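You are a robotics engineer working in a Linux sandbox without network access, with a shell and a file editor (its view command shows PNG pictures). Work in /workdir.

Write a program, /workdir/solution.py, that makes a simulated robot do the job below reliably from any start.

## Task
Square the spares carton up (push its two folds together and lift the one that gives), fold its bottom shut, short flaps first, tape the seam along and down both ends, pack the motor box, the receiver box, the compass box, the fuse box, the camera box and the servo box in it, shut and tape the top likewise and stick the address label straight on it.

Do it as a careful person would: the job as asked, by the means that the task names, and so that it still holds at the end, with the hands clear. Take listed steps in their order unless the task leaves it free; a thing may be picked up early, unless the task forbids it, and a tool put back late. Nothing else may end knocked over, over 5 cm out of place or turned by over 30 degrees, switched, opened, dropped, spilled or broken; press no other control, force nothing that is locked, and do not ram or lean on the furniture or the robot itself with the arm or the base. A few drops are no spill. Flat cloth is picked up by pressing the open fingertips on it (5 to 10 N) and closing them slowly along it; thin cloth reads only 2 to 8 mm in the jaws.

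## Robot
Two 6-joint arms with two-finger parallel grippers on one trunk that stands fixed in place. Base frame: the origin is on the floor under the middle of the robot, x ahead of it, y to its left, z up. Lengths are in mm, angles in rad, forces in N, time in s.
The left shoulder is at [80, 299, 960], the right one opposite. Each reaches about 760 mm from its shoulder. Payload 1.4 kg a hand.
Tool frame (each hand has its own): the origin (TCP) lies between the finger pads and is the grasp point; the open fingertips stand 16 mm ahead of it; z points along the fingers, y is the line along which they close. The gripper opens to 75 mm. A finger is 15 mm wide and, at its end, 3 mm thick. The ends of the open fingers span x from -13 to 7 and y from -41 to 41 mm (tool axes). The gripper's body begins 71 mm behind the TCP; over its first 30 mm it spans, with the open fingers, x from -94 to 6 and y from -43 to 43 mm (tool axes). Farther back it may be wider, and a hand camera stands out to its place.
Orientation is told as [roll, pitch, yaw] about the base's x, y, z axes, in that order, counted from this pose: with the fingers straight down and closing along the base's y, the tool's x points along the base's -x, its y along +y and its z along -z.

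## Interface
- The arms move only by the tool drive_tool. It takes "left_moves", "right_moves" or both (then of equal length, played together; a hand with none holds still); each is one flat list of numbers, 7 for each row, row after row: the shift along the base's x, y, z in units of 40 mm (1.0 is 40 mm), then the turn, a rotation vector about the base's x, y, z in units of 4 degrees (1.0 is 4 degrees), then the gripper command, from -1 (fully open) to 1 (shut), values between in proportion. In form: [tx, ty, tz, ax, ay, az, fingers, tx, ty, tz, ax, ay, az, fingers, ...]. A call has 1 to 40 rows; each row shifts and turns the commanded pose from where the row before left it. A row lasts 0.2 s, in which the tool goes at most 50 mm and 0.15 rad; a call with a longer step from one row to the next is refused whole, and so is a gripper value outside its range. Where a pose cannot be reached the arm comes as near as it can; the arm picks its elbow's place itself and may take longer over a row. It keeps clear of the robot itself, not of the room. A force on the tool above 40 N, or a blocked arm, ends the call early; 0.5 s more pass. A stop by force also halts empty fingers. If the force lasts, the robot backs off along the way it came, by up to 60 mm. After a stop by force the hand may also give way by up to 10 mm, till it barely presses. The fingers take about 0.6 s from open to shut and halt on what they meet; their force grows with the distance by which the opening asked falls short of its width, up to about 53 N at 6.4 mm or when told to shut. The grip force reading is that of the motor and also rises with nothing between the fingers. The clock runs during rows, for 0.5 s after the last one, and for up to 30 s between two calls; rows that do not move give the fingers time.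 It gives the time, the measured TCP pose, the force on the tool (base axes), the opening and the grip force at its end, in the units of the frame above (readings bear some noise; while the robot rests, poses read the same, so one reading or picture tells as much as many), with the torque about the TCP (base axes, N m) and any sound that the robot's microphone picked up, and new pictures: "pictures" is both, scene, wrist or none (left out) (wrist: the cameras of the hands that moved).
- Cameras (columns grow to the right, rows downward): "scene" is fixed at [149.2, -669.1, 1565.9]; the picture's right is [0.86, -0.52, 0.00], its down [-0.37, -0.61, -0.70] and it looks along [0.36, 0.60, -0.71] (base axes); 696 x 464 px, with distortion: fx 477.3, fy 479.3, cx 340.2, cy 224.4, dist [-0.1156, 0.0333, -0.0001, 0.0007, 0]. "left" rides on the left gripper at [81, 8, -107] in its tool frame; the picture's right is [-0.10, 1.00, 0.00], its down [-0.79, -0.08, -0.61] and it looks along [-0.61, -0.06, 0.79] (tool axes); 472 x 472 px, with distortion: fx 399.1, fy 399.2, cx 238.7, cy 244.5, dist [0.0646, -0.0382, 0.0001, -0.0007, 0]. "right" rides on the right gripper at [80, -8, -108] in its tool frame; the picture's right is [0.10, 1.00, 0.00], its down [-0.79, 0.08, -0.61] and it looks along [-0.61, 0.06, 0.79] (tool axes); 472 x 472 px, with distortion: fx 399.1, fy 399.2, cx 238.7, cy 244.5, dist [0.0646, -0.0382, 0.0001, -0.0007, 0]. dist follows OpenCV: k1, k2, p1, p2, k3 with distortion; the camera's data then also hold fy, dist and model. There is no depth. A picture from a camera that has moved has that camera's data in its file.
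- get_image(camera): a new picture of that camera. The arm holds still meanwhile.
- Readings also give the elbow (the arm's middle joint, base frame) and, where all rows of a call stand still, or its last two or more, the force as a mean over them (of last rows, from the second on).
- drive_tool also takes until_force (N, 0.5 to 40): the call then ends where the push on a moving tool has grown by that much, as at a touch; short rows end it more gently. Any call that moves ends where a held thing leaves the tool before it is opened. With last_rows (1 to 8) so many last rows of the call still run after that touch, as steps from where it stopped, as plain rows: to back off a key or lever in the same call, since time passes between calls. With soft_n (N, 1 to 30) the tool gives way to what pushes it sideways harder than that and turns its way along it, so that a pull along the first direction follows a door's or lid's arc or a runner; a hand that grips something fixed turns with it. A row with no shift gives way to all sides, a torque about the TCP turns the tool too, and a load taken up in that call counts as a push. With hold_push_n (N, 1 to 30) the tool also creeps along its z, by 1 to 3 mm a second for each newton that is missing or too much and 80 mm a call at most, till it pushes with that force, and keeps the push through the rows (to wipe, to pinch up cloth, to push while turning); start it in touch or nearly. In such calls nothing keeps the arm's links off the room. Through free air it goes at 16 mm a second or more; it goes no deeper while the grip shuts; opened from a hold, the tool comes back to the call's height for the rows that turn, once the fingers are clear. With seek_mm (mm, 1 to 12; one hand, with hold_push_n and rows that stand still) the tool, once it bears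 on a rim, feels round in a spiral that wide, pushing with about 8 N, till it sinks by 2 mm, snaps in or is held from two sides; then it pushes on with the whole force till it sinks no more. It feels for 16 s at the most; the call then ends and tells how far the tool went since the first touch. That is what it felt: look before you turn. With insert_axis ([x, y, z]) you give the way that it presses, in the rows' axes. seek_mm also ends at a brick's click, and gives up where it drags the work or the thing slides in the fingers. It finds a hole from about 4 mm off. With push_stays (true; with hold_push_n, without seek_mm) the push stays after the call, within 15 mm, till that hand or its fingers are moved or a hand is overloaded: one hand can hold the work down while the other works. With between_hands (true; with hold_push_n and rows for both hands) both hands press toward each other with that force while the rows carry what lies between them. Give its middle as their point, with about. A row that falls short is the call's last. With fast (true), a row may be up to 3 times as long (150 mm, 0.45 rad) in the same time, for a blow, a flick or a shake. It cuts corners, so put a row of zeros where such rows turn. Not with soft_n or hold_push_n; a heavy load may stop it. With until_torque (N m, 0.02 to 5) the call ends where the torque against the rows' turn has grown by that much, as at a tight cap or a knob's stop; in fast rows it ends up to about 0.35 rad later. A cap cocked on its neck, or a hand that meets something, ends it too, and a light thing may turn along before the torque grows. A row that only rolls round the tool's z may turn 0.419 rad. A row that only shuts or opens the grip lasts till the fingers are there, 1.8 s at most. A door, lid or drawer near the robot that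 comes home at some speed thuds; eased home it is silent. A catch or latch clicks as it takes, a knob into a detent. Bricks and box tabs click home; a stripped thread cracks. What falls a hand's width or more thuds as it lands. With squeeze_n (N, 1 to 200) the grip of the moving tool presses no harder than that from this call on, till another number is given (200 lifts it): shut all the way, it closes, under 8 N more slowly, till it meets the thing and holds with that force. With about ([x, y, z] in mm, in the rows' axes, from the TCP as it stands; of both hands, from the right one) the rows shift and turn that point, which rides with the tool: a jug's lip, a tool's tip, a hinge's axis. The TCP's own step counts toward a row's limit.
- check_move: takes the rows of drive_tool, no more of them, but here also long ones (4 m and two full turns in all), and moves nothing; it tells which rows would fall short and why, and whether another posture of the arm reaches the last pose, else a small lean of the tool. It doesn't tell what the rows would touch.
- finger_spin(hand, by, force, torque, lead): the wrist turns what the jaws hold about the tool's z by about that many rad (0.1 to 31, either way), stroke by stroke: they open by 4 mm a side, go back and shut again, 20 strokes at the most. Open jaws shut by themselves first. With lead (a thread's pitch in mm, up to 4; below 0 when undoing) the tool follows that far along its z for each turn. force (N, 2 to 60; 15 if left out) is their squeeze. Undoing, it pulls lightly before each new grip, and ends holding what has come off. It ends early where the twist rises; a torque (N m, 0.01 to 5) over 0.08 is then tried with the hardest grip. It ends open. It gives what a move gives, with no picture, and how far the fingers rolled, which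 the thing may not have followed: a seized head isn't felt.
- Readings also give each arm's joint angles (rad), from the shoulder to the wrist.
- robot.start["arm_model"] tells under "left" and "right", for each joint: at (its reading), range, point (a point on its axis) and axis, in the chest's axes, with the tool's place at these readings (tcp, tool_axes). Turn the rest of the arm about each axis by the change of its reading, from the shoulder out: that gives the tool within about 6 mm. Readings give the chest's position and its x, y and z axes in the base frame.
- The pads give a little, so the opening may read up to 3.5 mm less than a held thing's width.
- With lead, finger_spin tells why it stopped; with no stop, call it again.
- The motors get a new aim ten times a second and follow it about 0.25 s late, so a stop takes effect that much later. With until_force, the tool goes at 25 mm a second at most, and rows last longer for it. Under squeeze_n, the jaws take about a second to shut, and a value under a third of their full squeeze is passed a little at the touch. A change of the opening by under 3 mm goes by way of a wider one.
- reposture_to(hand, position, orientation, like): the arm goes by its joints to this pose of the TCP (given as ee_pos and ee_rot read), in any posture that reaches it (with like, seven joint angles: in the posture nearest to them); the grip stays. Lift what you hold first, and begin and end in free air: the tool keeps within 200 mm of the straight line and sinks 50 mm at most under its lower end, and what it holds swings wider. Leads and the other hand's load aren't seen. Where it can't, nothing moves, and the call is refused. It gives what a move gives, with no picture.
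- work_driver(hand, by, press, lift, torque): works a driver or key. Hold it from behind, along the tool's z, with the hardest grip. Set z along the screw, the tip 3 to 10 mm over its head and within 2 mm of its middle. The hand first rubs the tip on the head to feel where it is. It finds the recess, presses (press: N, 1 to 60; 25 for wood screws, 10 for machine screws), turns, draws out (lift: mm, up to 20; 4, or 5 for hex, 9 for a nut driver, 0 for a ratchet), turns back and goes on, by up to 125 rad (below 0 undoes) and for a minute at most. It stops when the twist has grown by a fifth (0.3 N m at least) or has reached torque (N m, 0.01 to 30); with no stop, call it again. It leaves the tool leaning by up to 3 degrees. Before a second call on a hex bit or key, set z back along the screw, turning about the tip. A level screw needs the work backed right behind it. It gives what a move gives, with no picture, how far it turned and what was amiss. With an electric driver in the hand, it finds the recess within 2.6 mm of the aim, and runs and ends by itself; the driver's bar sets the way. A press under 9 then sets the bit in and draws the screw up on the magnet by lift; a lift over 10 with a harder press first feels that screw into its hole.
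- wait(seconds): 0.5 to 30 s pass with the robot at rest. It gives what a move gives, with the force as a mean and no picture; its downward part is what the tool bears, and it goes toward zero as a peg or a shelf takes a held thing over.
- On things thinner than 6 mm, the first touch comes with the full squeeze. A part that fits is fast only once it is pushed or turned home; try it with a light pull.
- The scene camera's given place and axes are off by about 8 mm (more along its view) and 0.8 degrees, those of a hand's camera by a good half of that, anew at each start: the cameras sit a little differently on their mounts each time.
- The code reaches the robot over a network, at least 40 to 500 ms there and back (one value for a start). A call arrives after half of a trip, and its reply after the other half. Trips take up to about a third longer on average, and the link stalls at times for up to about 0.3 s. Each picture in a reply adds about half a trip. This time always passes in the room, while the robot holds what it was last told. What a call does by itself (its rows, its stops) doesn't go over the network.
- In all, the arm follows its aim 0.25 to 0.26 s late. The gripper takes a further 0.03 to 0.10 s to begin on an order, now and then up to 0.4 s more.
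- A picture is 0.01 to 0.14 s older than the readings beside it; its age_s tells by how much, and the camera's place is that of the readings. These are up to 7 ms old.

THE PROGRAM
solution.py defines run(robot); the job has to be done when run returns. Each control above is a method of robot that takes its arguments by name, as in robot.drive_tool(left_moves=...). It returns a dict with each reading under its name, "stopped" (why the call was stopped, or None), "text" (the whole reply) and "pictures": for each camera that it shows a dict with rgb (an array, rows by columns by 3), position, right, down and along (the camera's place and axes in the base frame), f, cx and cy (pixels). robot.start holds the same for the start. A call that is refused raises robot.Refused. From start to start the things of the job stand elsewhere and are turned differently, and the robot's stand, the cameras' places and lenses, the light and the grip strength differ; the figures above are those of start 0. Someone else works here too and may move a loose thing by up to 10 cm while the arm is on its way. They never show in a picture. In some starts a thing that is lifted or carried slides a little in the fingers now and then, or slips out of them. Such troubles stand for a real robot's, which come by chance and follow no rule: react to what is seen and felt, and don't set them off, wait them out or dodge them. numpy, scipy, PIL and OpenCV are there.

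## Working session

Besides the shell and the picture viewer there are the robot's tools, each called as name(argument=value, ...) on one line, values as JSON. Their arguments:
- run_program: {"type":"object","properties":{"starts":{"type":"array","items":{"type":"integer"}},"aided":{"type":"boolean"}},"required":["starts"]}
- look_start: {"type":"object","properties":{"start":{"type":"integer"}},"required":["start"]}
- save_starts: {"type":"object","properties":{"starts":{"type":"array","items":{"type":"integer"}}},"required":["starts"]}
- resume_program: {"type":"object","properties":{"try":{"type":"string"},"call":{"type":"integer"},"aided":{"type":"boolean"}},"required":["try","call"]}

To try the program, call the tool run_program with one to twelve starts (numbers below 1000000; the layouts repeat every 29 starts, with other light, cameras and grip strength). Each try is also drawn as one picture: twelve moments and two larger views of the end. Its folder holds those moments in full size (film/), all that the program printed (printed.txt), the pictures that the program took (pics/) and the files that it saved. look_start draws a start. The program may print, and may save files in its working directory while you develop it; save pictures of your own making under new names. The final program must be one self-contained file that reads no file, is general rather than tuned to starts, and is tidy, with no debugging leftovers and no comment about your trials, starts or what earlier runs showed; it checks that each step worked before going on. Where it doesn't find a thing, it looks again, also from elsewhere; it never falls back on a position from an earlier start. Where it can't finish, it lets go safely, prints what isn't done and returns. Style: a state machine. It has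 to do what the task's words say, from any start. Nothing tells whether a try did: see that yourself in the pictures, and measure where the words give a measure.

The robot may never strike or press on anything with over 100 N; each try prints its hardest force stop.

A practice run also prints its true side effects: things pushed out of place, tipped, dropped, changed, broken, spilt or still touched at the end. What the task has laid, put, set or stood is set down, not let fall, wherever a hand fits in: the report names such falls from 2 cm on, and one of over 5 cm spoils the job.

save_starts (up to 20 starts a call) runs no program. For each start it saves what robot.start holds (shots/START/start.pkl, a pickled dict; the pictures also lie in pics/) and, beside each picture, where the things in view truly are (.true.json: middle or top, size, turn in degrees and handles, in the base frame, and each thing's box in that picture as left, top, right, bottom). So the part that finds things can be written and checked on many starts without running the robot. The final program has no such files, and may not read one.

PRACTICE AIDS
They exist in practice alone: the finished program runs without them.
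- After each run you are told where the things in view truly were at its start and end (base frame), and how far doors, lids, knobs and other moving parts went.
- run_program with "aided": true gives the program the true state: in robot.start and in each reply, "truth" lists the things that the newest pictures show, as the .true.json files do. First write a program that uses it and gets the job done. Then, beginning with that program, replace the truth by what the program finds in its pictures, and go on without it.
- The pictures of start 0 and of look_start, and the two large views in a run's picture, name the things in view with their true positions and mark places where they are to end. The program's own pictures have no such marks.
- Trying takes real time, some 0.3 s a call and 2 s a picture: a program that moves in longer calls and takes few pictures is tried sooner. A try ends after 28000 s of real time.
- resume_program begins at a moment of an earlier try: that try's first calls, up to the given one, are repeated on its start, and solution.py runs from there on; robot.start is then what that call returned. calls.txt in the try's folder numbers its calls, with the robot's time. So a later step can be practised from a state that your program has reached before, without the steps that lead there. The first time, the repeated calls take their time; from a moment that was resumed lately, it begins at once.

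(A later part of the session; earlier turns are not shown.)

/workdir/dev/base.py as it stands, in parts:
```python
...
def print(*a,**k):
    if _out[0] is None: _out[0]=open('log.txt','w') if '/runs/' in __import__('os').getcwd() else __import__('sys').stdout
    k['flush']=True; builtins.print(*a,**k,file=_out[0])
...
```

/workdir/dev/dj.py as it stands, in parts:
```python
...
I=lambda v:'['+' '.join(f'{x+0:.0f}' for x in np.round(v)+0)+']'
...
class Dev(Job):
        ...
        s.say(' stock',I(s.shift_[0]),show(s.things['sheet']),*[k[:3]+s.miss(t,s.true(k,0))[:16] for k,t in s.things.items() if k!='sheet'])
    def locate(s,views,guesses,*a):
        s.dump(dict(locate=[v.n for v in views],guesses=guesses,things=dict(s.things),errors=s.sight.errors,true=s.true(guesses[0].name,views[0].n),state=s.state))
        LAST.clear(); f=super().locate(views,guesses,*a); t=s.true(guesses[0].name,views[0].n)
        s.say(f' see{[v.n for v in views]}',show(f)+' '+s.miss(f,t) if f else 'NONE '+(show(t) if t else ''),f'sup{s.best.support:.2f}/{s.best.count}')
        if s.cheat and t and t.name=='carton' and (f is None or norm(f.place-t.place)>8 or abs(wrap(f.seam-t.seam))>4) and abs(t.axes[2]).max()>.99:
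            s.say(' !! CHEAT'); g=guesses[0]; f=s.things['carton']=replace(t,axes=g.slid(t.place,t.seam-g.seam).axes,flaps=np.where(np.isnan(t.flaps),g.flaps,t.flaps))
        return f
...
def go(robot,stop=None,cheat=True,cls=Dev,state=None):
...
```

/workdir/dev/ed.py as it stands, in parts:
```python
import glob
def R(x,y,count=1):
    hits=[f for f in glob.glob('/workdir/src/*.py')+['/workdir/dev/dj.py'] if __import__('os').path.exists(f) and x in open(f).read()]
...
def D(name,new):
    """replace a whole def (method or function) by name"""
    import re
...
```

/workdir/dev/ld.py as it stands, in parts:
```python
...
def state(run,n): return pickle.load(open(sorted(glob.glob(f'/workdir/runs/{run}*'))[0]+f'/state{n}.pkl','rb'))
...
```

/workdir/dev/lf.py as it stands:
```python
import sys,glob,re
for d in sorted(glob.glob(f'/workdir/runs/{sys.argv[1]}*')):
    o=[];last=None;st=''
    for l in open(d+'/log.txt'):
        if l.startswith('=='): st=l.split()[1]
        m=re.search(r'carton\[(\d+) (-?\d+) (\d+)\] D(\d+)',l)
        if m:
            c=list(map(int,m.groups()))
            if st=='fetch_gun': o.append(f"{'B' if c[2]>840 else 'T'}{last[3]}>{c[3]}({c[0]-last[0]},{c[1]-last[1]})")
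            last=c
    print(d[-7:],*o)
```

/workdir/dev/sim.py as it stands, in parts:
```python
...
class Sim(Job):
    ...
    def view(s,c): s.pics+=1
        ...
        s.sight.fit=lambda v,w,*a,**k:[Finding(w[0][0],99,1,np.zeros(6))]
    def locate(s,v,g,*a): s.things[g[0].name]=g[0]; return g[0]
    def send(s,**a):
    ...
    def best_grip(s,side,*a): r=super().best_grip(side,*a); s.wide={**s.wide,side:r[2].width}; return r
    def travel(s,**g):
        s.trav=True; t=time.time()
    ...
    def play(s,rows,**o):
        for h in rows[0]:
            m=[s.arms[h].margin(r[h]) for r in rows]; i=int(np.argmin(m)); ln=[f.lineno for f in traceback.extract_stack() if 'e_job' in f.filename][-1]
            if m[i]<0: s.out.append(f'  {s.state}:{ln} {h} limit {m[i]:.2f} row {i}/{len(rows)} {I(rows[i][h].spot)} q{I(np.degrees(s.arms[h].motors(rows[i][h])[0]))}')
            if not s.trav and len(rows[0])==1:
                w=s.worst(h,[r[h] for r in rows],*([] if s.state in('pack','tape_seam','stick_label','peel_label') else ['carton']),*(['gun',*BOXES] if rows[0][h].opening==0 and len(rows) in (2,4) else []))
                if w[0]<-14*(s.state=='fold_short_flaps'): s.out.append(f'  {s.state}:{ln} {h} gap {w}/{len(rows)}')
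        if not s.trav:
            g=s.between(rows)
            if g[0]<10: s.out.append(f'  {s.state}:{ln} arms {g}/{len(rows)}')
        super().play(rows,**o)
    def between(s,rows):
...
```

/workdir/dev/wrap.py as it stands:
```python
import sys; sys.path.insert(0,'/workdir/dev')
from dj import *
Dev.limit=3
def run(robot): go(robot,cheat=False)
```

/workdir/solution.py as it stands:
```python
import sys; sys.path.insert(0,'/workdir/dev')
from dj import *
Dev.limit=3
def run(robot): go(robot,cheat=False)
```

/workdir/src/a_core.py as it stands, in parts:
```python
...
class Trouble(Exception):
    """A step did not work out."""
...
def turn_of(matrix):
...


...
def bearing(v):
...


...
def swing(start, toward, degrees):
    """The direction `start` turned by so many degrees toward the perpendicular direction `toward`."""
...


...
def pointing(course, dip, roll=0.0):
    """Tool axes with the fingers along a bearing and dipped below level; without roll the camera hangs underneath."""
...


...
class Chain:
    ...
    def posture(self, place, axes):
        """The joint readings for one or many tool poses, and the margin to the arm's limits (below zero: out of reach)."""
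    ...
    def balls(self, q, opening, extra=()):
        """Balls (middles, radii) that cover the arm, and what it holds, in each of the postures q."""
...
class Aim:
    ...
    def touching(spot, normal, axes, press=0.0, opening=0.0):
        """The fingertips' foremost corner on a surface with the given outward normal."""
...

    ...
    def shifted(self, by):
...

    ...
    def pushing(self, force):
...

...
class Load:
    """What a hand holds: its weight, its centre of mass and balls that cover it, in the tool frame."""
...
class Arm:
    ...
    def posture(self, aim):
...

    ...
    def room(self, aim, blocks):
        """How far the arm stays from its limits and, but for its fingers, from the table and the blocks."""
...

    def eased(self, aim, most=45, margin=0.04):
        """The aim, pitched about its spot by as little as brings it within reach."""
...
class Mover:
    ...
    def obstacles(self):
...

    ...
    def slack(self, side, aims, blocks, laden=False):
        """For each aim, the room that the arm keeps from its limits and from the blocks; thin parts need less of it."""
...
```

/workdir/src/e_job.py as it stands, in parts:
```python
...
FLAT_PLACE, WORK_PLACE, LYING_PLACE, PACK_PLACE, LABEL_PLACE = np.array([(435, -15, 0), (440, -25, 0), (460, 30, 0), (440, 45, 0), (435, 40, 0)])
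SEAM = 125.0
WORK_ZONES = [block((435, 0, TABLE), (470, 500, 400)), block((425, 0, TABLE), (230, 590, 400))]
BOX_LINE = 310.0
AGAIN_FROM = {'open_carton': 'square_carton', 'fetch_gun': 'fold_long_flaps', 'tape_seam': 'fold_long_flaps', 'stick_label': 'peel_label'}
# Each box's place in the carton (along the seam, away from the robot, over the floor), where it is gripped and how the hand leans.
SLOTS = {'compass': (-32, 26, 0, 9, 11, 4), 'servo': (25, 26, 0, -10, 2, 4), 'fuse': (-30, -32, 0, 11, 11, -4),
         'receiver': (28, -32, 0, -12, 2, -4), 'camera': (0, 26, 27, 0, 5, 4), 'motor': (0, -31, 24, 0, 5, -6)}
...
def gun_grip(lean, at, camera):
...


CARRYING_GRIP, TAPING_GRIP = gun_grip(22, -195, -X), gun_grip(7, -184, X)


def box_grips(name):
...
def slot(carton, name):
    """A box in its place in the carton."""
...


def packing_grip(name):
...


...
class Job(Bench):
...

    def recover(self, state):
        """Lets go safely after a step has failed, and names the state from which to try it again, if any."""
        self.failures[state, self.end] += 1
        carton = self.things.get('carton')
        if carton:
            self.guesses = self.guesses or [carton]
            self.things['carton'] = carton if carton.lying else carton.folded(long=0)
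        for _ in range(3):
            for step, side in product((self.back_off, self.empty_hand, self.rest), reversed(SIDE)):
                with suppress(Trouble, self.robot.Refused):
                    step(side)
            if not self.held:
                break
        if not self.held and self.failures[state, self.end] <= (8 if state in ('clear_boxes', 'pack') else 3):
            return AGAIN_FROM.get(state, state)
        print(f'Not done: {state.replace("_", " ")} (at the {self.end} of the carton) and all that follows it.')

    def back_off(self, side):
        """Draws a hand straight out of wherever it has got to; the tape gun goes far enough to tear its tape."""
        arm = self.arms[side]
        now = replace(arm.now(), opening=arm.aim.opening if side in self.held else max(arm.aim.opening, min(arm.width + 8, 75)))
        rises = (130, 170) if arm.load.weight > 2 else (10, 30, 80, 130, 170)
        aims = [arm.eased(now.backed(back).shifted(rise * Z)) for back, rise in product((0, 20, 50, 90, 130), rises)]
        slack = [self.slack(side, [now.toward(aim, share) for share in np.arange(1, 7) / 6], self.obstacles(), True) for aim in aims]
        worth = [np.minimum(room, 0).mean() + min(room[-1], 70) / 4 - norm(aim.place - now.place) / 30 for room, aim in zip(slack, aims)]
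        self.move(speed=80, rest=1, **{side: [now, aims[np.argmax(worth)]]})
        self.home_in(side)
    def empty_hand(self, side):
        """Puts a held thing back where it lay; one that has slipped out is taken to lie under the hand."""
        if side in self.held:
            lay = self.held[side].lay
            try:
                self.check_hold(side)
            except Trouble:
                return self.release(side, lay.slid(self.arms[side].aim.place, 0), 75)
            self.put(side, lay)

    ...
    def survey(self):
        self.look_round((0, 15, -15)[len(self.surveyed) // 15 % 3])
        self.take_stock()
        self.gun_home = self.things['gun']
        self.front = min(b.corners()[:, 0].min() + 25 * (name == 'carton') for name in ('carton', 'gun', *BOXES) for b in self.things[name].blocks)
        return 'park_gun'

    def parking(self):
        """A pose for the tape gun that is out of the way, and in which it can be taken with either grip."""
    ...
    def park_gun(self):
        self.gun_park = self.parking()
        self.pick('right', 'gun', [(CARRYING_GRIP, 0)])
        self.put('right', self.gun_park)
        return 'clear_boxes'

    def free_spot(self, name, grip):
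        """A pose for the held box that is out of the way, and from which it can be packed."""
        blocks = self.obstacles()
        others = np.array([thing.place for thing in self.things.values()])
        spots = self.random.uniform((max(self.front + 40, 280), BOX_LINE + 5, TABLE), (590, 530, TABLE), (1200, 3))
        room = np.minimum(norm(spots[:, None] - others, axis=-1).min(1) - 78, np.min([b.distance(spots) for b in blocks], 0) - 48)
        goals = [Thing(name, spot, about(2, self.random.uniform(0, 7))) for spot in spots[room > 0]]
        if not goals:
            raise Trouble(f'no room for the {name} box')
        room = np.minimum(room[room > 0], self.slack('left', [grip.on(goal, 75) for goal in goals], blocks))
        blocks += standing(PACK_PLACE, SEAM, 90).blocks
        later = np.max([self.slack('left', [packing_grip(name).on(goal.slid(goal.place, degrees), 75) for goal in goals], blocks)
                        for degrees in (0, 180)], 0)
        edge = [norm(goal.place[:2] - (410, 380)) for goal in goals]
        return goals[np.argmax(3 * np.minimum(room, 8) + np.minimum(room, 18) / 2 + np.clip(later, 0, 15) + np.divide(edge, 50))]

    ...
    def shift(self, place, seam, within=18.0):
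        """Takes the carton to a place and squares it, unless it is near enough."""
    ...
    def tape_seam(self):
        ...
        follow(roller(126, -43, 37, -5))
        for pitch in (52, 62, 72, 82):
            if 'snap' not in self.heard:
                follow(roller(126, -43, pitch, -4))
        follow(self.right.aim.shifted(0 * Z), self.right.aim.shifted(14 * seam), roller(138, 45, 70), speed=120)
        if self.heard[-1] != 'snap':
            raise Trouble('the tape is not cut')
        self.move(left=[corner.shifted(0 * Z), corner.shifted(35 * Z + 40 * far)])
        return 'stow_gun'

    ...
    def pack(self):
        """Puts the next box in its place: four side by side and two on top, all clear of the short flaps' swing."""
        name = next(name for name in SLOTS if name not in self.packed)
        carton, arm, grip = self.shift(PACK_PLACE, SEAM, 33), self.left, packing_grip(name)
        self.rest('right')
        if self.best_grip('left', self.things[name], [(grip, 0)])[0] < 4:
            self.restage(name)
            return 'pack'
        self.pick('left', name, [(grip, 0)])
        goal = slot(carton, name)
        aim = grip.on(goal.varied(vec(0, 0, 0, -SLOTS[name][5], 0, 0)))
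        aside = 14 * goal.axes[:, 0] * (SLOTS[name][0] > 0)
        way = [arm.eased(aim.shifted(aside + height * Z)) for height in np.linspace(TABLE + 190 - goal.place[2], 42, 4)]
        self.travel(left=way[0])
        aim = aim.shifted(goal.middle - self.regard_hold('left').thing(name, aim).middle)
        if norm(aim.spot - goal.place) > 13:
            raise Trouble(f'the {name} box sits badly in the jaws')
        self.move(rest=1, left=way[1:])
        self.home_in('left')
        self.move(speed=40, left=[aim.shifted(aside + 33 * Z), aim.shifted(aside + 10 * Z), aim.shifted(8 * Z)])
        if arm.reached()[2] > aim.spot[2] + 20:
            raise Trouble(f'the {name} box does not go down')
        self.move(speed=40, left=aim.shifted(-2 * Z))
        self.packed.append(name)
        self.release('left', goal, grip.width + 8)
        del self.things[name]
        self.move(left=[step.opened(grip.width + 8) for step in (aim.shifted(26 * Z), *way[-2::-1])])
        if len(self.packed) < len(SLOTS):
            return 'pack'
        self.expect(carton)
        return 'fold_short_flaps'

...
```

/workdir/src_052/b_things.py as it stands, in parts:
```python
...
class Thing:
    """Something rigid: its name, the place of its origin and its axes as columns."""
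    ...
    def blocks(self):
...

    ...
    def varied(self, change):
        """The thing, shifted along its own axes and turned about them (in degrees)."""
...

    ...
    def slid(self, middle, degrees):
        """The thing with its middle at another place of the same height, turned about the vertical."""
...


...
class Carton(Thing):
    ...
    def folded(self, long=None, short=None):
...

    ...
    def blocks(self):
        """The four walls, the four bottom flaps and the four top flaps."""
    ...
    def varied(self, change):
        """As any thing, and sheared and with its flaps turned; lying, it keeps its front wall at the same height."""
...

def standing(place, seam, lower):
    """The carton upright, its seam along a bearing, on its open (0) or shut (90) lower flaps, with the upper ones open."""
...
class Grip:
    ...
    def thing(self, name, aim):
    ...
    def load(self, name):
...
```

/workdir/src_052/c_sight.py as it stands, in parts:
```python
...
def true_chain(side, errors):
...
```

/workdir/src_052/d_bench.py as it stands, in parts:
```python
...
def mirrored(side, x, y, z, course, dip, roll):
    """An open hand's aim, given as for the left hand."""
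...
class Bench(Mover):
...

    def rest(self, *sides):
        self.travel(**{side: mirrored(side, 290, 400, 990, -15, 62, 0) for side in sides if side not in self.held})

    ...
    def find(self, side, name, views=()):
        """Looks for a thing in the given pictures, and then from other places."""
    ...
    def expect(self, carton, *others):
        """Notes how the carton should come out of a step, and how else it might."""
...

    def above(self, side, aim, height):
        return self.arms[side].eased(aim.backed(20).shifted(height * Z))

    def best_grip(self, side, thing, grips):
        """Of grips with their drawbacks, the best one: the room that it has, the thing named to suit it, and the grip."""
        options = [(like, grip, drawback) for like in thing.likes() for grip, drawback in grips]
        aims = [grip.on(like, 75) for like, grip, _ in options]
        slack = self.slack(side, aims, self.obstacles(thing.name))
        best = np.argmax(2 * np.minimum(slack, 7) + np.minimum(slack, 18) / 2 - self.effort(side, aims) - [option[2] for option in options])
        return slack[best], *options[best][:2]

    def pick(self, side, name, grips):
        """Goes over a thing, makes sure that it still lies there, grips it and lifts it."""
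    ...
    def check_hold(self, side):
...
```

```bash
cd /workdir && python3 - <<'E'
import sys; sys.path.insert(0,'dev')
from ed import *
R('''    def rest(self, *sides):''','''    def overhangs(self):
        """The room under the carton's upper flaps, out of which a hand cannot rise."""
        carton = self.things['carton']
        return [replace(b, middle=b.middle - drop * Z) for b in carton.blocks[8:] for drop in (35, 70) if not carton.lying]

    def rest(self, *sides):''')
R("slack = self.slack(side, aims, self.obstacles(thing.name))","slack = self.slack(side, aims, self.obstacles(thing.name) + self.overhangs())")
R('''        blocks = self.obstacles()
        others = np.array''','''        blocks = self.obstacles() + self.overhangs()
        others = np.array''')
R("WORK_ZONES = [","WATCH = mirrored('right', 280, 290, 960, -55, 42, -10)\nWORK_ZONES = [")
R("'fetch_gun': 'fold_long_flaps', 'tape_seam': 'fold_long_flaps'","'fetch_gun': 'retrieve_gun', 'tape_seam': 'retrieve_gun'")
D('recover','''
    def recover(self, state):
        """Lets go safely after a step has failed, and names the state from which to try it again, if any."""
        self.failures[state, self.end] += 1
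        carton = self.things.get('carton')
        if carton:
            self.guesses = self.guesses or [carton]
            self.things['carton'] = carton if carton.lying else carton.folded(long=0)
        for _ in range(3):
            for step, side in product((self.note_slip, self.back_off, self.put_back, self.rest), reversed(SIDE)):
                with suppress(Trouble, self.robot.Refused):
                    step(side)
            if not self.held:
                break
        if not self.held and self.failures[state, self.end] <= (8 if state in ('clear_boxes', 'pack') else 4):
            return AGAIN_FROM.get(state, state)
        print(f'Not done: {state.replace("_", " ")} (at the {self.end} of the carton) and all that follows it.')

    def note_slip(self, side):
        """What has slipped out of a hand is taken to lie under it."""
        if side in self.held and not self.holds(side):
            arm, hold = self.arms[side], self.held.pop(side)
            lost = hold.grip.thing(hold.lay.name, arm.now())
            arm.load = Load()
            self.things[lost.name] = hold.lay.slid(lost.middle, bearing(lost.axes[:, 0]) - bearing(hold.lay.axes[:, 0]))
''')
D('empty_hand','''
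    def put_back(self, side):
        if side in self.held:
            self.put(side, self.held[side].lay)
''')
D('check_hold','''
    def holds(self, side):
        return abs(self.arms[side].width - self.held[side].grip.width) < 8

    def play(self, rows, **options):
        super().play(rows, **options)
        for side, hold in self.held.items():
            if not self.holds(side):
                raise Trouble(f'the {hold.lay.name} has slipped out of the jaws')
''')
R('''        self.check_hold(side)
''','')
D('park_gun','''
    def bring_gun(self, goal):
        """Lays the tape gun down in a pose, till it is seen to lie so."""
        for _ in range(4):
            if 'right' in self.held:
                self.put('right', goal)
            gun = self.find('right', 'gun', [self.view('right'), self.view('scene')])
            if norm(gun.middle - goal.middle) < 15 and norm(turn_of(gun.axes @ goal.axes.T)) < rad(7):
                return
            grips = [(grip, drawback) for grip, drawback in GUN_GRIPS if not drawback or self.best_grip('right', goal, [(grip, 0)])[0] > 3]
            self.pick('right', 'gun', grips)
        raise Trouble('the tape gun does not stay in its place')

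    def park_gun(self):
        self.gun_park = self.parking()
        self.bring_gun(self.gun_park)
        return 'clear_boxes'
''')
R('''gun_grip(7, -184, X)
''','''gun_grip(7, -184, X)
GUN_GRIPS = [(CARRYING_GRIP, 0), (TAPING_GRIP, 14), (gun_grip(42, -200, -X), 16), (gun_grip(-20, -195, X), 16)]
''')
D('stow_gun','''
    def retrieve_gun(self):
        self.bring_gun(self.gun_park)
        return 'fold_long_flaps'

    def stow_gun(self):
        self.bring_gun(self.gun_park)
        return 'lay_carton' if self.end == 'bottom' else 'turn_for_label'
''')
R('''        self.pick('right', 'gun', [(CARRYING_GRIP, 0)])
        self.put('right', self.gun_home)
''','''        self.bring_gun(self.gun_home)
''')
R('''        self.rest('right')
        if self.best_grip('left', self.things[name], [(grip, 0)])[0] < 4:''','''        self.travel(right=WATCH)
        if self.best_grip('left', self.things[name], [(grip, 0)])[0] < 4:''')
R('''        goal = slot(carton, name)
        aim = grip.on(goal.varied(vec(0, 0, 0, -SLOTS[name][5], 0, 0)))
        aside = 14 * goal.axes[:, 0] * (SLOTS[name][0] > 0)
        way = [arm.eased(aim.shifted(aside + height * Z)) for height in np.linspace(TABLE + 190 - goal.place[2], 42, 4)]
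        self.travel(left=way[0])
''','''        for _ in range(3):
            goal = slot(self.things['carton'], name)
            aim = grip.on(goal.varied(vec(0, 0, 0, -SLOTS[name][5], 0, 0)))
            aside = 14 * goal.axes[:, 0] * (SLOTS[name][0] > 0)
            way = [arm.eased(aim.shifted(aside + height * Z)) for height in np.linspace(TABLE + 190 - goal.place[2], 42, 4)]
            self.travel(left=way[0])
            if self.carton_stays():
                break
        else:
            raise Trouble('the carton does not stay in its place')
''')
R("carton, arm, grip = self.shift(PACK_PLACE, SEAM, 33), self.left, packing_grip(name)","arm, grip = self.left, packing_grip(name)\n        self.shift(PACK_PLACE, SEAM, 33)")
R('''        self.expect(carton)
        return 'fold_short_flaps\'''','''        self.expect(self.things['carton'])
        return 'fold_short_flaps\'''')
R('''    def above(self, side''','''    def carton_stays(self):
        """Whether the cameras, from where they are, still see the carton in its place; if not, its new place is kept."""
        known = self.things['carton']
        seen = self.locate([self.view(camera) for camera in DOUBTS], [known], enough=0.62)
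        if not seen:
            raise Trouble('the carton does not look as it should')
        if norm((seen.place - known.place)[:2]) < 6 and abs(seen.seam - known.seam) < 2.5:
            self.things['carton'] = known
        return self.things['carton'] is known

    def above(self, side''')
E
python3 dev/sim.py 16 6 | cut -c1-170; cp dev/wrap.py solution.py
```

```text
multiprocessing.pool.RemoteTraceback: 
"""
Traceback (most recent call last):
  File "/workdir/dev/sim.py", line 56, in one
    try: j.run()
         ~~~~~^^
  File "/workdir/src/e_job.py", line 79, in run
    state = self.enter(state)
  File "/workdir/dev/sim.py", line 52, in enter
    return getattr(s,state)()
           ~~~~~~~~~~~~~~~~^^
  File "/workdir/src/e_job.py", line 560, in pack
    if self.carton_stays():
       ~~~~~~~~~~~~~~~~~^^
  File "/workdir/src/d_bench.py", line 186, in carton_stays
    seen = self.locate([self.view(camera) for camera in DOUBTS], [known], enough=0.62)
TypeError: Sim.locate() got an unexpected keyword argument 'enough'
"""

The above exception was the direct cause of the following exception:

Traceback (most recent call last):
  File "/workdir/dev/sim.py", line 61, in <module>
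    for r in p.imap(one,range(29) if sys.argv[1]=='all' else map(int,sys.argv[1:])): builtins.print(r,flush=True)
             ~~~~~~^^^^^^^^^^^^^^^^^^^^^^^^^^^^^^^^^^^^^^^^^^^^^^^^^^^^^^^^^^^^^^^^
TypeError: Sim.locate() got an unexpected keyword argument 'enough'
```

```bash
cd /workdir && sed -i 's/def locate(s,v,g,\*a):/def locate(s,v,g,*a,**k):/' dev/sim.py && sed -i 's/def locate(s,views,guesses,\*a):/def locate(s,views,guesses,*a,**k):/; s/f=super().locate(views,guesses,\*a)/f=super().locate(views,guesses,*a,**k)/' dev/dj.py && python3 dev/sim.py 16 6 | cut -c1-170; cat > solution.py <<'E'
import sys; sys.path.insert(0,'/workdir/dev')
from dj import *
Dev.limit=1
def run(robot): go(robot,cheat=False,stop=lambda s,st: st in ('lay_carton','turn_for_label') or st=='fold_long_flaps' and s.state=='fold_short_flaps' and s.end=='top')
E
```

```text
16: t=914 cpu=32 pics=179 clear=3 pack=7 skew=0
6: t=881 cpu=34 pics=169 clear=1 pack=7 skew=0
```

resume_program(try="052_start47", call=137, aided=true)

```text
start 47: the program ran to its end; ended at 477 s after 125 calls; force stops 0; side effects: none; picture: runs/053_start47/film.png
truly, at the start (base frame, mm): spares carton middle [449.0, 7.0, 742.0], turned -79.0 degrees; motor box middle [567.0, 178.0, 759.0], turned -46.0 degrees; spares carton inside top [406.0, -1.0, 823.0], turned -79.0 degrees; receiver box middle [579.0, 368.0, 752.0], turned -130.0 degrees; compass box middle [369.0, 176.0, 754.0], turned -71.0 degrees; fuse box middle [451.0, 269.0, 753.0], turned 109.0 degrees; camera box middle [370.0, 287.0, 758.0], turned 43.0 degrees; servo box middle [656.0, 233.0, 754.0], turned -177.0 degrees; address label middle [458.0, -548.0, 815.0], turned -99.0 degrees; spares carton front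 bottom flap middle [360.0, -10.0, 742.0], turned to 0.0 degrees (shut 90.0, open 0.0); spares carton left bottom flap middle [358.0, 20.0, 748.0], turned to 0.0 degrees (shut 90.0, open 0.0); spares carton back bottom flap middle [389.0, -167.0, 751.0], turned to 0.0 degrees (shut 90.0, open 0.0); spares carton left wall middle [444.0, 37.0, 748.0], turned to 2.0 degrees (shut 90.0, open 0.0); spares carton right bottom flap middle [399.0, -196.0, 745.0], turned to -0.0 degrees (shut 90.0, open 0.0); spares carton left top flap middle [530.0, 53.0, 748.0], turned to 0.0 degrees (shut 90.0, open 0.0); spares carton back wall middle [479.0, -150.0, 751.0], turned to 178.0 degrees (shut 90.0, open 0.0)
truly, at the end (base frame, mm): spares carton middle [405.0, -91.0, 871.0], turned -34.0 degrees; motor box middle [485.0, 412.0, 759.0], turned -104.0 degrees; spares carton inside top [451.0, -23.0, 916.0], turned -34.0 degrees; receiver box middle [579.0, 368.0, 752.0], turned -130.0 degrees; compass box middle [371.0, 525.0, 754.0], turned 117.0 degrees; fuse box middle [491.0, 314.0, 753.0], turned 100.0 degrees; camera box middle [505.0, 518.0, 758.0], turned -57.0 degrees; address label middle [458.0, -548.0, 815.0], turned -99.0 degrees; red tape gun middle [403.0, -410.0, 769.0], turned 27.0 degrees; spares carton back bottom flap middle [479.0, 7.0, 922.0], turned to 90.3 degrees (shut 90.0, open 0.0); spares carton left bottom flap middle [394.0, 14.0, 915.0], turned to 95.2 degrees (shut 90.0, open 0.0); spares carton back wall middle [502.0, 41.0, 871.0], turned to 92.3 degrees (shut 90.0, open 0.0); label feeder middle [484.0, -552.0, 777.0], turned -99.0 degrees; spares carton front bottom flap middle [428.0, -57.0, 922.0], turned to 90.4 degrees (shut 90.0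, open 0.0); spares carton right bottom flap middle [513.0, -64.0, 914.0], turned to 95.3 degrees (shut 90.0, open 0.0); spares carton right wall middle [546.0, -88.0, 871.0], turned to 87.7 degrees (shut 90.0, open 0.0)
truly, parts that move: spares carton front bottom flap turns from 90 (shut) to 0 (open) degrees: 0 at the start, 0 to 90.5 on the way, 90.4 at the end; spares carton left bottom flap turns from 90 (shut) to 0 (open) degrees: 0 at the start, 0 to 172 on the way, 95.2 at the end; spares carton back bottom flap turns from 90 (shut) to 0 (open) degrees: 0 at the start, 0 to 90.5 on the way, 90.3 at the end; spares carton left wall turns from 90 (shut) to 0 (open) degrees: 2 at the start, 2 to 135 on the way, 87.9 at the end; spares carton right bottom flap turns from 90 (shut) to 0 (open) degrees: -0 at the start, -0 to 172 on the way, 95.3 at the end; spares carton left top flap turns from 90 (shut) to 0 (open) degrees: 0 at the start, 0 to 0.1 on the way, 0.1 at the end; spares carton back wall turns from 90 (shut) to 0 (open) degrees: 178 at the start, 45 to 178 on the way, 92.3 at the end; spares carton front top flap turns from 90 (shut) to 0 (open) degrees: 0 at the start, -2.2 to 1.5 on the way, 1.1 at the end
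```

resume_program(try="052_start49", call=123, aided=true)

```text
start 49: the program ran to its end; ended at 405 s after 69 calls; force stops 0; side effects: none; picture: runs/054_start49/film.png
truly, at the start (base frame, mm): spares carton middle [391.0, 176.0, 742.0], turned -4.0 degrees; motor box middle [483.0, 443.0, 759.0], turned 49.0 degrees; spares carton inside top [388.0, 131.0, 823.0], turned -4.0 degrees; receiver box middle [607.0, 395.0, 752.0], turned 154.0 degrees; compass box middle [408.0, 381.0, 754.0], turned -85.0 degrees; fuse box middle [315.0, 425.0, 753.0], turned -24.0 degrees; camera box middle [537.0, 561.0, 758.0], turned 162.0 degrees; servo box middle [316.0, 528.0, 754.0], turned 179.0 degrees; address label middle [424.0, -408.0, 815.0], turned -113.0 degrees; spares carton left bottom flap middle [356.0, 91.0, 748.0], turned to 0.0 degrees (shut 90.0, open 0.0); spares carton front bottom flap middle [385.0, 85.0, 742.0], turned to 0.0 degrees (shut 90.0, open 0.0); spares carton left top flap middle [367.0, 265.0, 748.0], turned to 0.0 degrees (shut 90.0, open 0.0); spares carton left wall middle [361.0, 178.0, 748.0], turned to 2.0 degrees (shut 90.0, open 0.0); spares carton front top flap middle [397.0, 267.0, 742.0], turned to 0.0 degrees (shut 90.0, open 0.0); spares carton back bottom flap middle [545.0, 74.0, 751.0], turned to 0.0 degrees (shut 90.0, open 0.0); red tape gun middle [452.0, -221.0, 769.0], turned 10.0 degrees
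truly, at the end (base frame, mm): spares carton middle [394.0, -84.0, 871.0], turned -39.0 degrees; motor box middle [483.0, 443.0, 759.0], turned 49.0 degrees; spares carton inside top [445.0, -20.0, 916.0], turned -39.0 degrees; receiver box middle [607.0, 395.0, 752.0], turned 154.0 degrees; compass box middle [408.0, 381.0, 754.0], turned -85.0 degrees; fuse box middle [315.0, 425.0, 753.0], turned -24.0 degrees; camera box middle [537.0, 561.0, 758.0], turned 162.0 degrees; servo box middle [316.0, 528.0, 754.0], turned 179.0 degrees; address label middle [424.0, -408.0, 815.0], turned -113.0 degrees; red tape gun middle [580.0, -473.0, 769.0], turned 41.0 degrees; spares carton back bottom flap middle [475.0, 9.0, 922.0], turned to 90.5 degrees (shut 90.0, open 0.0); spares carton left bottom flap middle [391.0, 22.0, 915.0], turned to 95.1 degrees (shut 90.0, open 0.0); spares carton back wall middle [500.0, 41.0, 871.0], turned to 91.8 degrees (shut 90.0, open 0.0); label feeder middle [448.0, -419.0, 777.0], turned -113.0 degrees; spares carton left wall middle [360.0, 48.0, 871.0], turned to 88.2 degrees (shut 90.0, open 0.0); spares carton front bottom flap middle [420.0, -53.0, 922.0], turned to 90.4 degrees (shut 90.0, open 0.0)
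truly, parts that move: spares carton left bottom flap turns from 90 (shut) to 0 (open) degrees: 0 at the start, 0 to 172 on the way, 95.1 at the end; spares carton front bottom flap turns from 90 (shut) to 0 (open) degrees: 0 at the start, -1.5 to 90.5 on the way, 90.4 at the end; spares carton left top flap turns from 90 (shut) to 0 (open) degrees: 0 at the start, 0 to 0.4 on the way, 0.3 at the end; spares carton left wall turns from 90 (shut) to 0 (open) degrees: 2 at the start, 2 to 135 on the way, 88.2 at the end; spares carton front top flap turns from 90 (shut) to 0 (open) degrees: 0 at the start, -1.8 to 3.3 on the way, -1.7 at the end; spares carton back bottom flap turns from 90 (shut) to 0 (open) degrees: 0 at the start, -1.5 to 90.5 on the way, 90.5 at the end; spares carton back top flap turns from 90 (shut) to 0 (open) degrees: 0 at the start, 0 to 1.3 on the way, 1 at the end; spares carton back wall turns from 90 (shut) to 0 (open) degrees: 178 at the start, 45 to 178 on the way, 91.8 at the end
```

resume_program(try="052_start35", call=461, aided=true)

```text
start 35: the program ran to its end; ended at 1207 s after 69 calls; force stops 0; side effects: none; picture: runs/055_start35/film.png
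truly, at the start (base frame, mm): spares carton middle [367.0, 86.0, 742.0], turned -86.0 degrees; motor box middle [259.0, 331.0, 759.0], turned -134.0 degrees; spares carton inside top [323.0, 83.0, 823.0], turned -86.0 degrees; receiver box middle [352.0, 472.0, 752.0], turned 131.0 degrees; compass box middle [486.0, 279.0, 754.0], turned 154.0 degrees; fuse box middle [442.0, 368.0, 753.0], turned -83.0 degrees; camera box middle [434.0, 461.0, 758.0], turned 172.0 degrees; servo box middle [603.0, 336.0, 754.0], turned -21.0 degrees; spares carton back bottom flap middle [286.0, -79.0, 751.0], turned to 0.0 degrees (shut 90.0, open 0.0); spares carton back wall middle [377.0, -73.0, 751.0], turned to 178.0 degrees (shut 90.0, open 0.0); spares carton front bottom flap middle [276.0, 81.0, 742.0], turned to 0.0 degrees (shut 90.0, open 0.0); spares carton left bottom flap middle [278.0, 111.0, 748.0], turned to 0.0 degrees (shut 90.0, open 0.0); spares carton left wall middle [365.0, 116.0, 748.0], turned to 2.0 degrees (shut 90.0, open 0.0); spares carton back top flap middle [468.0, -68.0, 751.0], turned to 0.0 degrees (shut 90.0, open 0.0); spares carton front top flap middle [458.0, 92.0, 742.0], turned to 0.0 degrees (shut 90.0, open 0.0); spares carton left top flap middle [453.0, 122.0, 748.0], turned to 0.0 degrees (shut 90.0, open 0.0)
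truly, at the end (base frame, mm): spares carton middle [501.0, 31.0, 792.0], turned -47.0 degrees; address label middle [504.0, -464.0, 815.0], turned -78.0 degrees; red tape gun middle [299.0, -447.0, 769.0], turned 57.0 degrees; spares carton front top flap middle [471.0, 3.0, 843.0], turned to 90.4 degrees (shut 90.0, open 0.0); spares carton left top flap middle [395.0, 26.0, 835.0], turned to 95.3 degrees (shut 90.0, open 0.0); spares carton left wall middle [367.0, 55.0, 792.0], turned to 88.2 degrees (shut 90.0, open 0.0); spares carton back top flap middle [415.0, -57.0, 843.0], turned to 90.3 degrees (shut 90.0, open 0.0); spares carton right top flap middle [491.0, -80.0, 836.0], turned to 93.9 degrees (shut 90.0, open 0.0); spares carton back wall middle [385.0, -84.0, 792.0], turned to 91.8 degrees (shut 90.0, open 0.0); label feeder middle [529.0, -459.0, 777.0], turned -78.0 degrees; spares carton right wall middle [519.0, -109.0, 792.0], turned to 88.2 degrees (shut 90.0, open 0.0); carton leaflet middle [735.0, 35.0, 873.0], turned -99.0 degrees
truly, parts that move: spares carton back bottom flap turns from 90 (shut) to 0 (open) degrees: 0 at the start, 0 to 90.5 on the way, 90 at the end; spares carton back wall turns from 90 (shut) to 0 (open) degrees: 178 at the start, 45 to 178 on the way, 91.8 at the end; spares carton front bottom flap turns from 90 (shut) to 0 (open) degrees: 0 at the start, 0 to 90.6 on the way, 90.1 at the end; spares carton left bottom flap turns from 90 (shut) to 0 (open) degrees: 0 at the start, 0 to 172 on the way, 89.8 at the end; spares carton left wall turns from 90 (shut) to 0 (open) degrees: 2 at the start, 2 to 135 on the way, 88.2 at the end; spares carton back top flap turns from 90 (shut) to 0 (open) degrees: 0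 at the start, -1.9 to 90.4 on the way, 90.3 at the end; spares carton front top flap turns from 90 (shut) to 0 (open) degrees: 0 at the start, -2.2 to 90.5 on the way, 90.4 at the end; spares carton left top flap turns from 90 (shut) to 0 (open) degrees: 0 at the start, -113.4 to 172 on the way, 95.3 at the end
```

resume_program(try="052_start45", call=272, aided=true)

```text
start 45: the program ran to its end; ended at 954 s after 211 calls; force stops 0; side effects: none; picture: runs/056_start45/film.png
truly, at the start (base frame, mm): spares carton middle [478.0, 4.0, 742.0], turned -91.0 degrees; motor box middle [453.0, 282.0, 759.0], turned -61.0 degrees; spares carton inside top [434.0, 4.0, 823.0], turned -91.0 degrees; receiver box middle [367.0, 335.0, 752.0], turned 23.0 degrees; compass box middle [697.0, 340.0, 754.0], turned -107.0 degrees; fuse box middle [541.0, 243.0, 753.0], turned 46.0 degrees; camera box middle [484.0, 429.0, 758.0], turned 114.0 degrees; servo box middle [647.0, 205.0, 754.0], turned -122.0 degrees; address label middle [483.0, -576.0, 815.0], turned -93.0 degrees; spares carton back bottom flap middle [385.0, -155.0, 751.0], turned to 0.0 degrees (shut 90.0, open 0.0); spares carton right bottom flap middle [388.0, -185.0, 745.0], turned to -0.0 degrees (shut 90.0, open 0.0); spares carton front bottom flap middle [387.0, 5.0, 742.0], turned to 0.0 degrees (shut 90.0, open 0.0); spares carton left bottom flap middle [391.0, 35.0, 748.0], turned to 0.0 degrees (shut 90.0, open 0.0); spares carton back wall middle [476.0, -156.0, 751.0], turned to 178.0 degrees (shut 90.0, open 0.0); spares carton right wall middle [476.0, -187.0, 745.0], turned to 2.0 degrees (shut 90.0, open 0.0); spares carton left wall middle [479.0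, 34.0, 748.0], turned to 2.0 degrees (shut 90.0, open 0.0)
truly, at the end (base frame, mm): spares carton middle [509.0, 88.0, 792.0], turned -57.0 degrees; motor box middle [411.0, 26.0, 790.0], turned 34.0 degrees; spares carton inside top [440.0, 43.0, 748.0], turned -57.0 degrees; receiver box middle [402.0, 48.0, 759.0], turned -56.0 degrees; compass box middle [483.0, 27.0, 761.0], turned -148.0 degrees; fuse box middle [433.0, -3.0, 760.0], turned 124.0 degrees; camera box middle [466.0, 56.0, 793.0], turned 123.0 degrees; servo box middle [453.0, 75.0, 760.0], turned -57.0 degrees; address label middle [483.0, -576.0, 815.0], turned -93.0 degrees; spares carton right top flap middle [479.0, -20.0, 834.0], turned to 96.6 degrees (shut 90.0, open 0.0); spares carton left top flap middle [404.0, 101.0, 835.0], turned to 95.5 degrees (shut 90.0, open 0.0); spares carton left wall middle [381.0, 134.0, 792.0], turned to 87.6 degrees (shut 90.0, open 0.0); spares carton right wall middle [503.0, -53.0, 792.0], turned to 87.6 degrees (shut 90.0, open 0.0); spares carton back top flap middle [375.0, -7.0, 884.0], turned to -0.0 degrees (shut 90.0, open 0.0); spares carton front top flap middle [509.0, 88.0, 884.0], turned to 0.2 degrees (shut 90.0, open 0.0); spares carton right bottom flap middle [479.0, -20.0, 746.0], turned to 89.8 degrees (shut 90.0, open 0.0)
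truly, parts that move: spares carton back bottom flap turns from 90 (shut) to 0 (open) degrees: 0 at the start, 0 to 90.4 on the way, 90 at the end; spares carton right bottom flap turns from 90 (shut) to 0 (open) degrees: -0 at the start, -0 to 172 on the way, 89.8 at the end; spares carton front bottom flap turns from 90 (shut) to 0 (open) degrees: 0 at the start, 0 to 90.4 on the way, 90.2 at the end; spares carton left bottom flap turns from 90 (shut) to 0 (open) degrees: 0 at the start, 0 to 172 on the way, 89.8 at the end; spares carton back wall turns from 90 (shut) to 0 (open) degrees: 178 at the start, 45 to 178 on the way, 92.4 at the end; spares carton right wall turns from 90 (shut) to 0 (open) degrees: 2 at the start, 2 to 135 on the way, 87.6 at the end; spares carton left wall turns from 90 (shut) to 0 (open) degrees: 2 at the start, 2 to 135 on the way, 87.6 at the end; spares carton left top flap turns from 90 (shut) to 0 (open) degrees: 0 at the start, -114.7 to 172 on the way, 95.5 at the end
pack: no room to grip the receiver
```

```bash
cd /workdir; cat > dev/lq <<'E'
#!/bin/bash
/workdir/dev/ll $1 $2 $3 ${4:-170} | sed -E 's/ (lb|rb|lt|rt)=-?[0-9]+//g; s/ !! heard://; s/ fl\[[^]]*\]//g'
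E
chmod +x dev/lq; for r in 053 054 055; do python3 dev/lf.py $r; done; dev/lq 053 137 148; grep -A26 "== fold_long" runs/053*/log.txt | grep -A9 "see" | tail -9 | cut -c1-120; dev/lq 053 232 256; grep -E "carton\[|NONE|TROUBLE|==" runs/056*/log.txt | sed -E 's/ fl\[[^]]*\]//g; s/see\[([0-9]+)[^]]*\]/\1/' 
```

```text
start47 B136>137(1,3)
start49 B136>136(2,3)
start35 T133>133(1,0)
--- 053_start47
== open_carton #137 t=209
 #140 L[431 182 741] e[-3 13 1] F[-2 4 5] R[452 -219 738] e[-2 -3 -2] F[-1 0 0] th=2 
 #141 L[434 165 769] e[0 -1 -2] F[-1 19 -1] R[455 -207 738] e[0 8 -2] F[0 -18 -1] th=2 
 #142 L[437 149 868] e[1 26 -8] F[1 11 2] R[454 -212 738] e[0 3 -2] F[0 -6 3] th=2 
 #143 L[432 166 782] e[-2 2 -3] F[0 10 2] R[454 -210 738] e[0 5 -2] F[0 -12 2] th=2 
 #144 L[437 127 874] e[1 4 -2] F[-1 8 3] R[456 -211 738] e[2 4 -2] F[1 -5 1] th=39 
 #145 L[431 194 848] e[-1 1 0] F[1 0 -1] R[454 -257 764] e[-2 -2 -1] F[2 0 0] th=21 
== square_carton #146 t=238
 see148 carton[442 -15 773] D94 sh22 d[-1 0 0]-0 true sh21 sup1.00/166
  #226 R[549 -390 766] e[-2 3 -3] F[0 0 0] w74 lb=95 rb=95 th=88 
  #227 R[548 -391 765] e[-3 1 -4] F[0 0 1] w22 lb=95 rb=95 th=88 
  #228 R[551 -393 921] e[2 0 2] F[0 0 1] w22 lb=95 rb=95 th=88 
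 hold#230 gun [-2 1 -6] [0 -1 0] d[0 -3 5] sup0.96/135
== tape_seam #231 t=414
 hold#235 gun [-3 -2 8] [-1 3 0] d[4 0 0] sup0.90/169
  #236 R[544 -118 880] e[0 0 -1] F[2 0 1] w22 lb=95 rb=95 th=88 
  #237 L[429 -13 921] e[2 1 -3] F[-1 1 17] w49 R[532 -108 880] e[-3 2 -1] F[2 -3 0] w22 lb=95 rb=95 th=88 !! heard: rip
  #238 L[428 -13 921] e[1 1 -3] F[-2 2 17] w49 R[532 -109 911] e[-3 1 -3] F[3 -4 -1] w22 lb=95 rb=95 th=88 !! heard: rip
--- 053_start47
 hold#235 gun [-3 -2 8] [-1 3 0] d[4 0 0] sup0.90/169
 #236 R[544 -118 880] e[0 0 -1] F[2 0 1] w22 
 #237 L[429 -13 921] e[2 1 -3] F[-1 1 17] w49 R[532 -108 880] e[-3 2 -1] F[2 -3 0] w22 rip
 #238 L[428 -13 921] e[1 1 -3] F[-2 2 17] w49 R[532 -109 911] e[-3 1 -3] F[3 -4 -1] w22 rip
 #239 L[427 -12 919] e[0 3 -5] F[1 0 16] w49 R[517 -95 933] e[0 -2 -3] F[0 0 8] w22 rip
 #240 L[427 -12 919] e[0 3 -5] F[0 0 17] w49 R[504 -77 934] e[8 -3 -1] F[2 -1 6] w22 rip
 #241 L[427 -12 919] e[0 3 -5] F[0 0 17] w49 R[484 -58 933] e[10 -4 -2] F[0 0 7] w22 
 #242 L[427 -12 919] e[0 3 -5] F[1 0 18] w49 R[482 -58 934] e[7 -3 -2] F[0 0 6] w22 rip
 #243 L[428 87 920] e[4 7 -3] F[0 0 16] 
 #244 L[427 85 921] e[3 5 -2] F[1 0 16] R[445 -24 934] e[6 -3 -1] F[2 0 6] w22 rip
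 #245 L[427 85 921] e[3 5 -2] F[1 0 17] R[407 9 935] e[4 -3 -1] F[2 0 7] w22 rip, rip
 #246 L[427 85 921] e[3 5 -2] F[0 0 18] R[370 42 935] e[2 -4 0] F[1 -1 7] w22 rip, rip
 #247 L[426 86 920] e[2 6 -3] F[4 -2 16] R[355 45 908] e[5 -16 -3] F[-3 2 0] w22 rip
 #248 L[426 86 920] e[2 6 -3] F[2 -1 16] R[356 46 895] e[5 -15 0] F[-2 4 1] w22 rip
 #249 L[426 86 920] e[2 6 -3] F[3 -2 17] R[355 47 879] e[5 -15 1] F[-4 2 1] w22 
 #250 L[426 85 920] e[2 5 -3] F[1 0 17] R[357 50 879] e[6 -11 0] F[-2 3 1] w22 snap
 #251 L[426 85 921] e[2 5 -3] F[-2 1 15] R[343 74 969] e[1 5 2] F[0 0 -1] w22 
 #252 L[450 112 959] e[-1 2 0] F[-3 0 -1] 
== stow_gun #253 t=462
 hold#256 gun [2 2 -8] [0 -2 0] d[0 -2 5] sup0.99/129
== pack #272 t=607
 274 carton[437 41 794] D123 sh88 d[0 0 1]-0 true sh88 sup0.92/217
== pack #293 t=642
 303 carton[437 39 794] D123 sh87 d[0 -2 1]-0 true sh88 sup0.90/233
== pack #316 t=677
 326 carton[436 39 794] D122 sh87 d[-1 -2 1]-0 true sh88 sup0.99/217
== pack #339 t=714
 349 carton[437 40 794] D123 sh87 d[0 -1 1]-0 true sh88 sup0.89/242
== pack #360 t=749
 363 NONE receiver[377 263 752] y27 sup0.40/57
!! TROUBLE no room to grip the receiver
== pack #378 t=774
 380 carton[437 41 794] D123 sh88 d[0 0 1]-0 true sh88 sup0.94/244
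== pack #399 t=809
 409 carton[437 39 794] D123 sh87 d[0 -2 1]-0 true sh88 sup0.99/214
== pack #422 t=848
 432 carton[437 39 793] D123 sh87 d[0 -2 1]+0 true sh88 sup0.99/229
== pack #445 t=882
 455 carton[437 39 793] D123 sh87 d[0 -2 1]-0 true sh88 sup0.92/241
== fold_short_flaps #468 t=918
 470 carton[438 41 793] D123 sh88 d[1 0 1]+0 true sh88 sup0.94/225
== end #483 t=954
```

```bash
cd /workdir && cat > /tmp/t4.py <<'E'
import sys; sys.path.insert(0,'/workdir/dev')
from sim import *
j=Sim(18); j.things={}
for h,a in j.arms.items(): a.chain=true_chain(h,0*DOUBTS[h])
j.right.load=TAPING_GRIP.load('gun')
def test(al,fa,course,dip,roll):
  res=[]
  for D,low in product((129,139),(0,90)):
    c=j.things['carton']=standing(WORK_PLACE,D,low).folded(90,92); top,seam,far=c.lid()
    def roller(along, height, pitch=108, push=0.0, press=0.0):
        ahead = swing(-seam, -Z, pitch)
        return TAPING_GRIP.on(Thing('gun', top + along * seam + height * Z, np.column_stack([ahead, np.cross(ahead, far), -far])), 0, push * seam - press * Z)
    on_top=lambda along, press=6.0: roller(along, 14, np.interp(along, (-100, -45, 30, 100), (110, 115, 88, 60)), press=press)
    corner=Aim.touching(top+al*seam+fa*far+2*Z,Z,pointing(course,dip,roll),16)
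    way=[*map(on_top,range(-44,104,21)),roller(135,17,52),roller(136,-9,38),roller(126,-10,37,-5),roller(126,-43,37,-5),roller(126,-43,62,-4),roller(140,-43,62),roller(138,45,70)]
    g=j.between([dict(left=corner.pushing(corner.force-a.force*(.6,.6,0)),right=a) for a in way])
    (A,),ra=j.left.chain.balls(j.left.posture(corner),0); B,rb=j.right.chain.balls(np.array([j.right.posture(a) for a in way]),22,j.right.load.balls)
    G=norm(A[None,:,None]-B[:,None],axis=-1)-ra[:,None]-rb
    res.append((g[0],G[:,:,:56].min(),G[:,:,56:].min(),float(j.left.room(corner,c.blocks)[0])))
  return I(np.min(res,0)),g[1:3]
for a in [(85,64,-80,25,-25),(60,58,-80,25,-25),(45,55,-80,25,-25),(45,55,-90,22,-25),(45,55,-95,18,-25),(30,60,-90,20,-25),(30,60,-90,20,-45),(45,55,-90,18,-45),(45,55,-90,18,0),(15,64,-90,18,-25)]: builtins.print(a,test(*a))
E
python3 /tmp/t4.py
```

```text
(85, 64, -80, 25, -25) ('[37 42 19 26]', ('upper', 'body'))
(60, 58, -80, 25, -25) ('[26 39 7 20]', ('fore', 'tip'))
(45, 55, -80, 25, -25) ('[18 34 1 20]', ('fore', 'tip'))
(45, 55, -90, 22, -25) ('[12 22 4 19]', ('upper', 'fbase'))
(45, 55, -95, 18, -25) ('[16 17 -3 18]', ('upper', 'fbase'))
(30, 60, -90, 20, -25) ('[11 17 0 21]', ('upper', 'fbase'))
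(30, 60, -90, 20, -45) ('[14 14 -7 19]', ('upper', 'fbase'))
(45, 55, -90, 18, -45) ('[17 19 2 15]', ('upper', 'fbase'))
(45, 55, -90, 18, 0) ('[17 30 10 16]', ('upper', 'fbase'))
(15, 64, -90, 18, -25) ('[12 13 -6 21]', ('upper', 'fbase'))
```

```bash
cd /workdir && sed -i '$d' /tmp/t4.py && cat >> /tmp/t4.py <<'E'
o=[]
for a in product((40,52),(52,60),(-80,-88,-96),(18,25,32),(-15,5,25)):
    r=test(*a); v=np.array(r[0].strip('[]').split(),float); o.append((min(v-(22,22,16,12)),a,r[0]))
for x in sorted(o)[::-1][:8]: builtins.print(x)
E
python3 /tmp/t4.py; dev/lq 056 360 380
```

```text
(np.float64(-4.0), (52, 60, -88, 18, -15), '[20 30 12 18]')
(np.float64(-4.0), (52, 52, -88, 18, -15), '[19 32 12 16]')
(np.float64(-5.0), (52, 60, -96, 18, 25), '[18 28 11 15]')
(np.float64(-6.0), (52, 60, -88, 18, 5), '[24 36 10 16]')
(np.float64(-6.0), (52, 52, -96, 18, 25), '[18 30 10 13]')
(np.float64(-7.0), (52, 60, -88, 25, -15), '[15 28 11 24]')
(np.float64(-7.0), (52, 60, -96, 18, 5), '[17 23 9 17]')
(np.float64(-8.0), (52, 60, -80, 18, -15), '[27 38 8 17]')
--- 056_start45
== pack #360 t=749
 see363 NONE receiver[377 263 752] y27 sup0.40/57
 see365 receiver[376 264 752] y-153 d[0 1 0]+0 sup1.00/44
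!! TROUBLE no room to grip the receiver
 #370 R[283 -290 972] e[4 -1 2] F[0 0 -1] w75 
 #371 R[281 -289 972] e[1 0 2] F[0 0 0] w75 
 #372 R[280 -288 970] e[0 0 1] F[1 0 0] w75 
 #373 L[346 305 892] e[3 0 1] F[-1 1 0] w75 
 #374 L[345 305 893] e[2 0 3] F[0 -1 0] w75 
 #375 L[343 305 892] e[0 0 1] F[1 1 0] w75 
== pack #378 t=774
 see380 carton[437 41 794] D123 sh88 d[0 0 1]-0 true sh88 sup0.94/244
```

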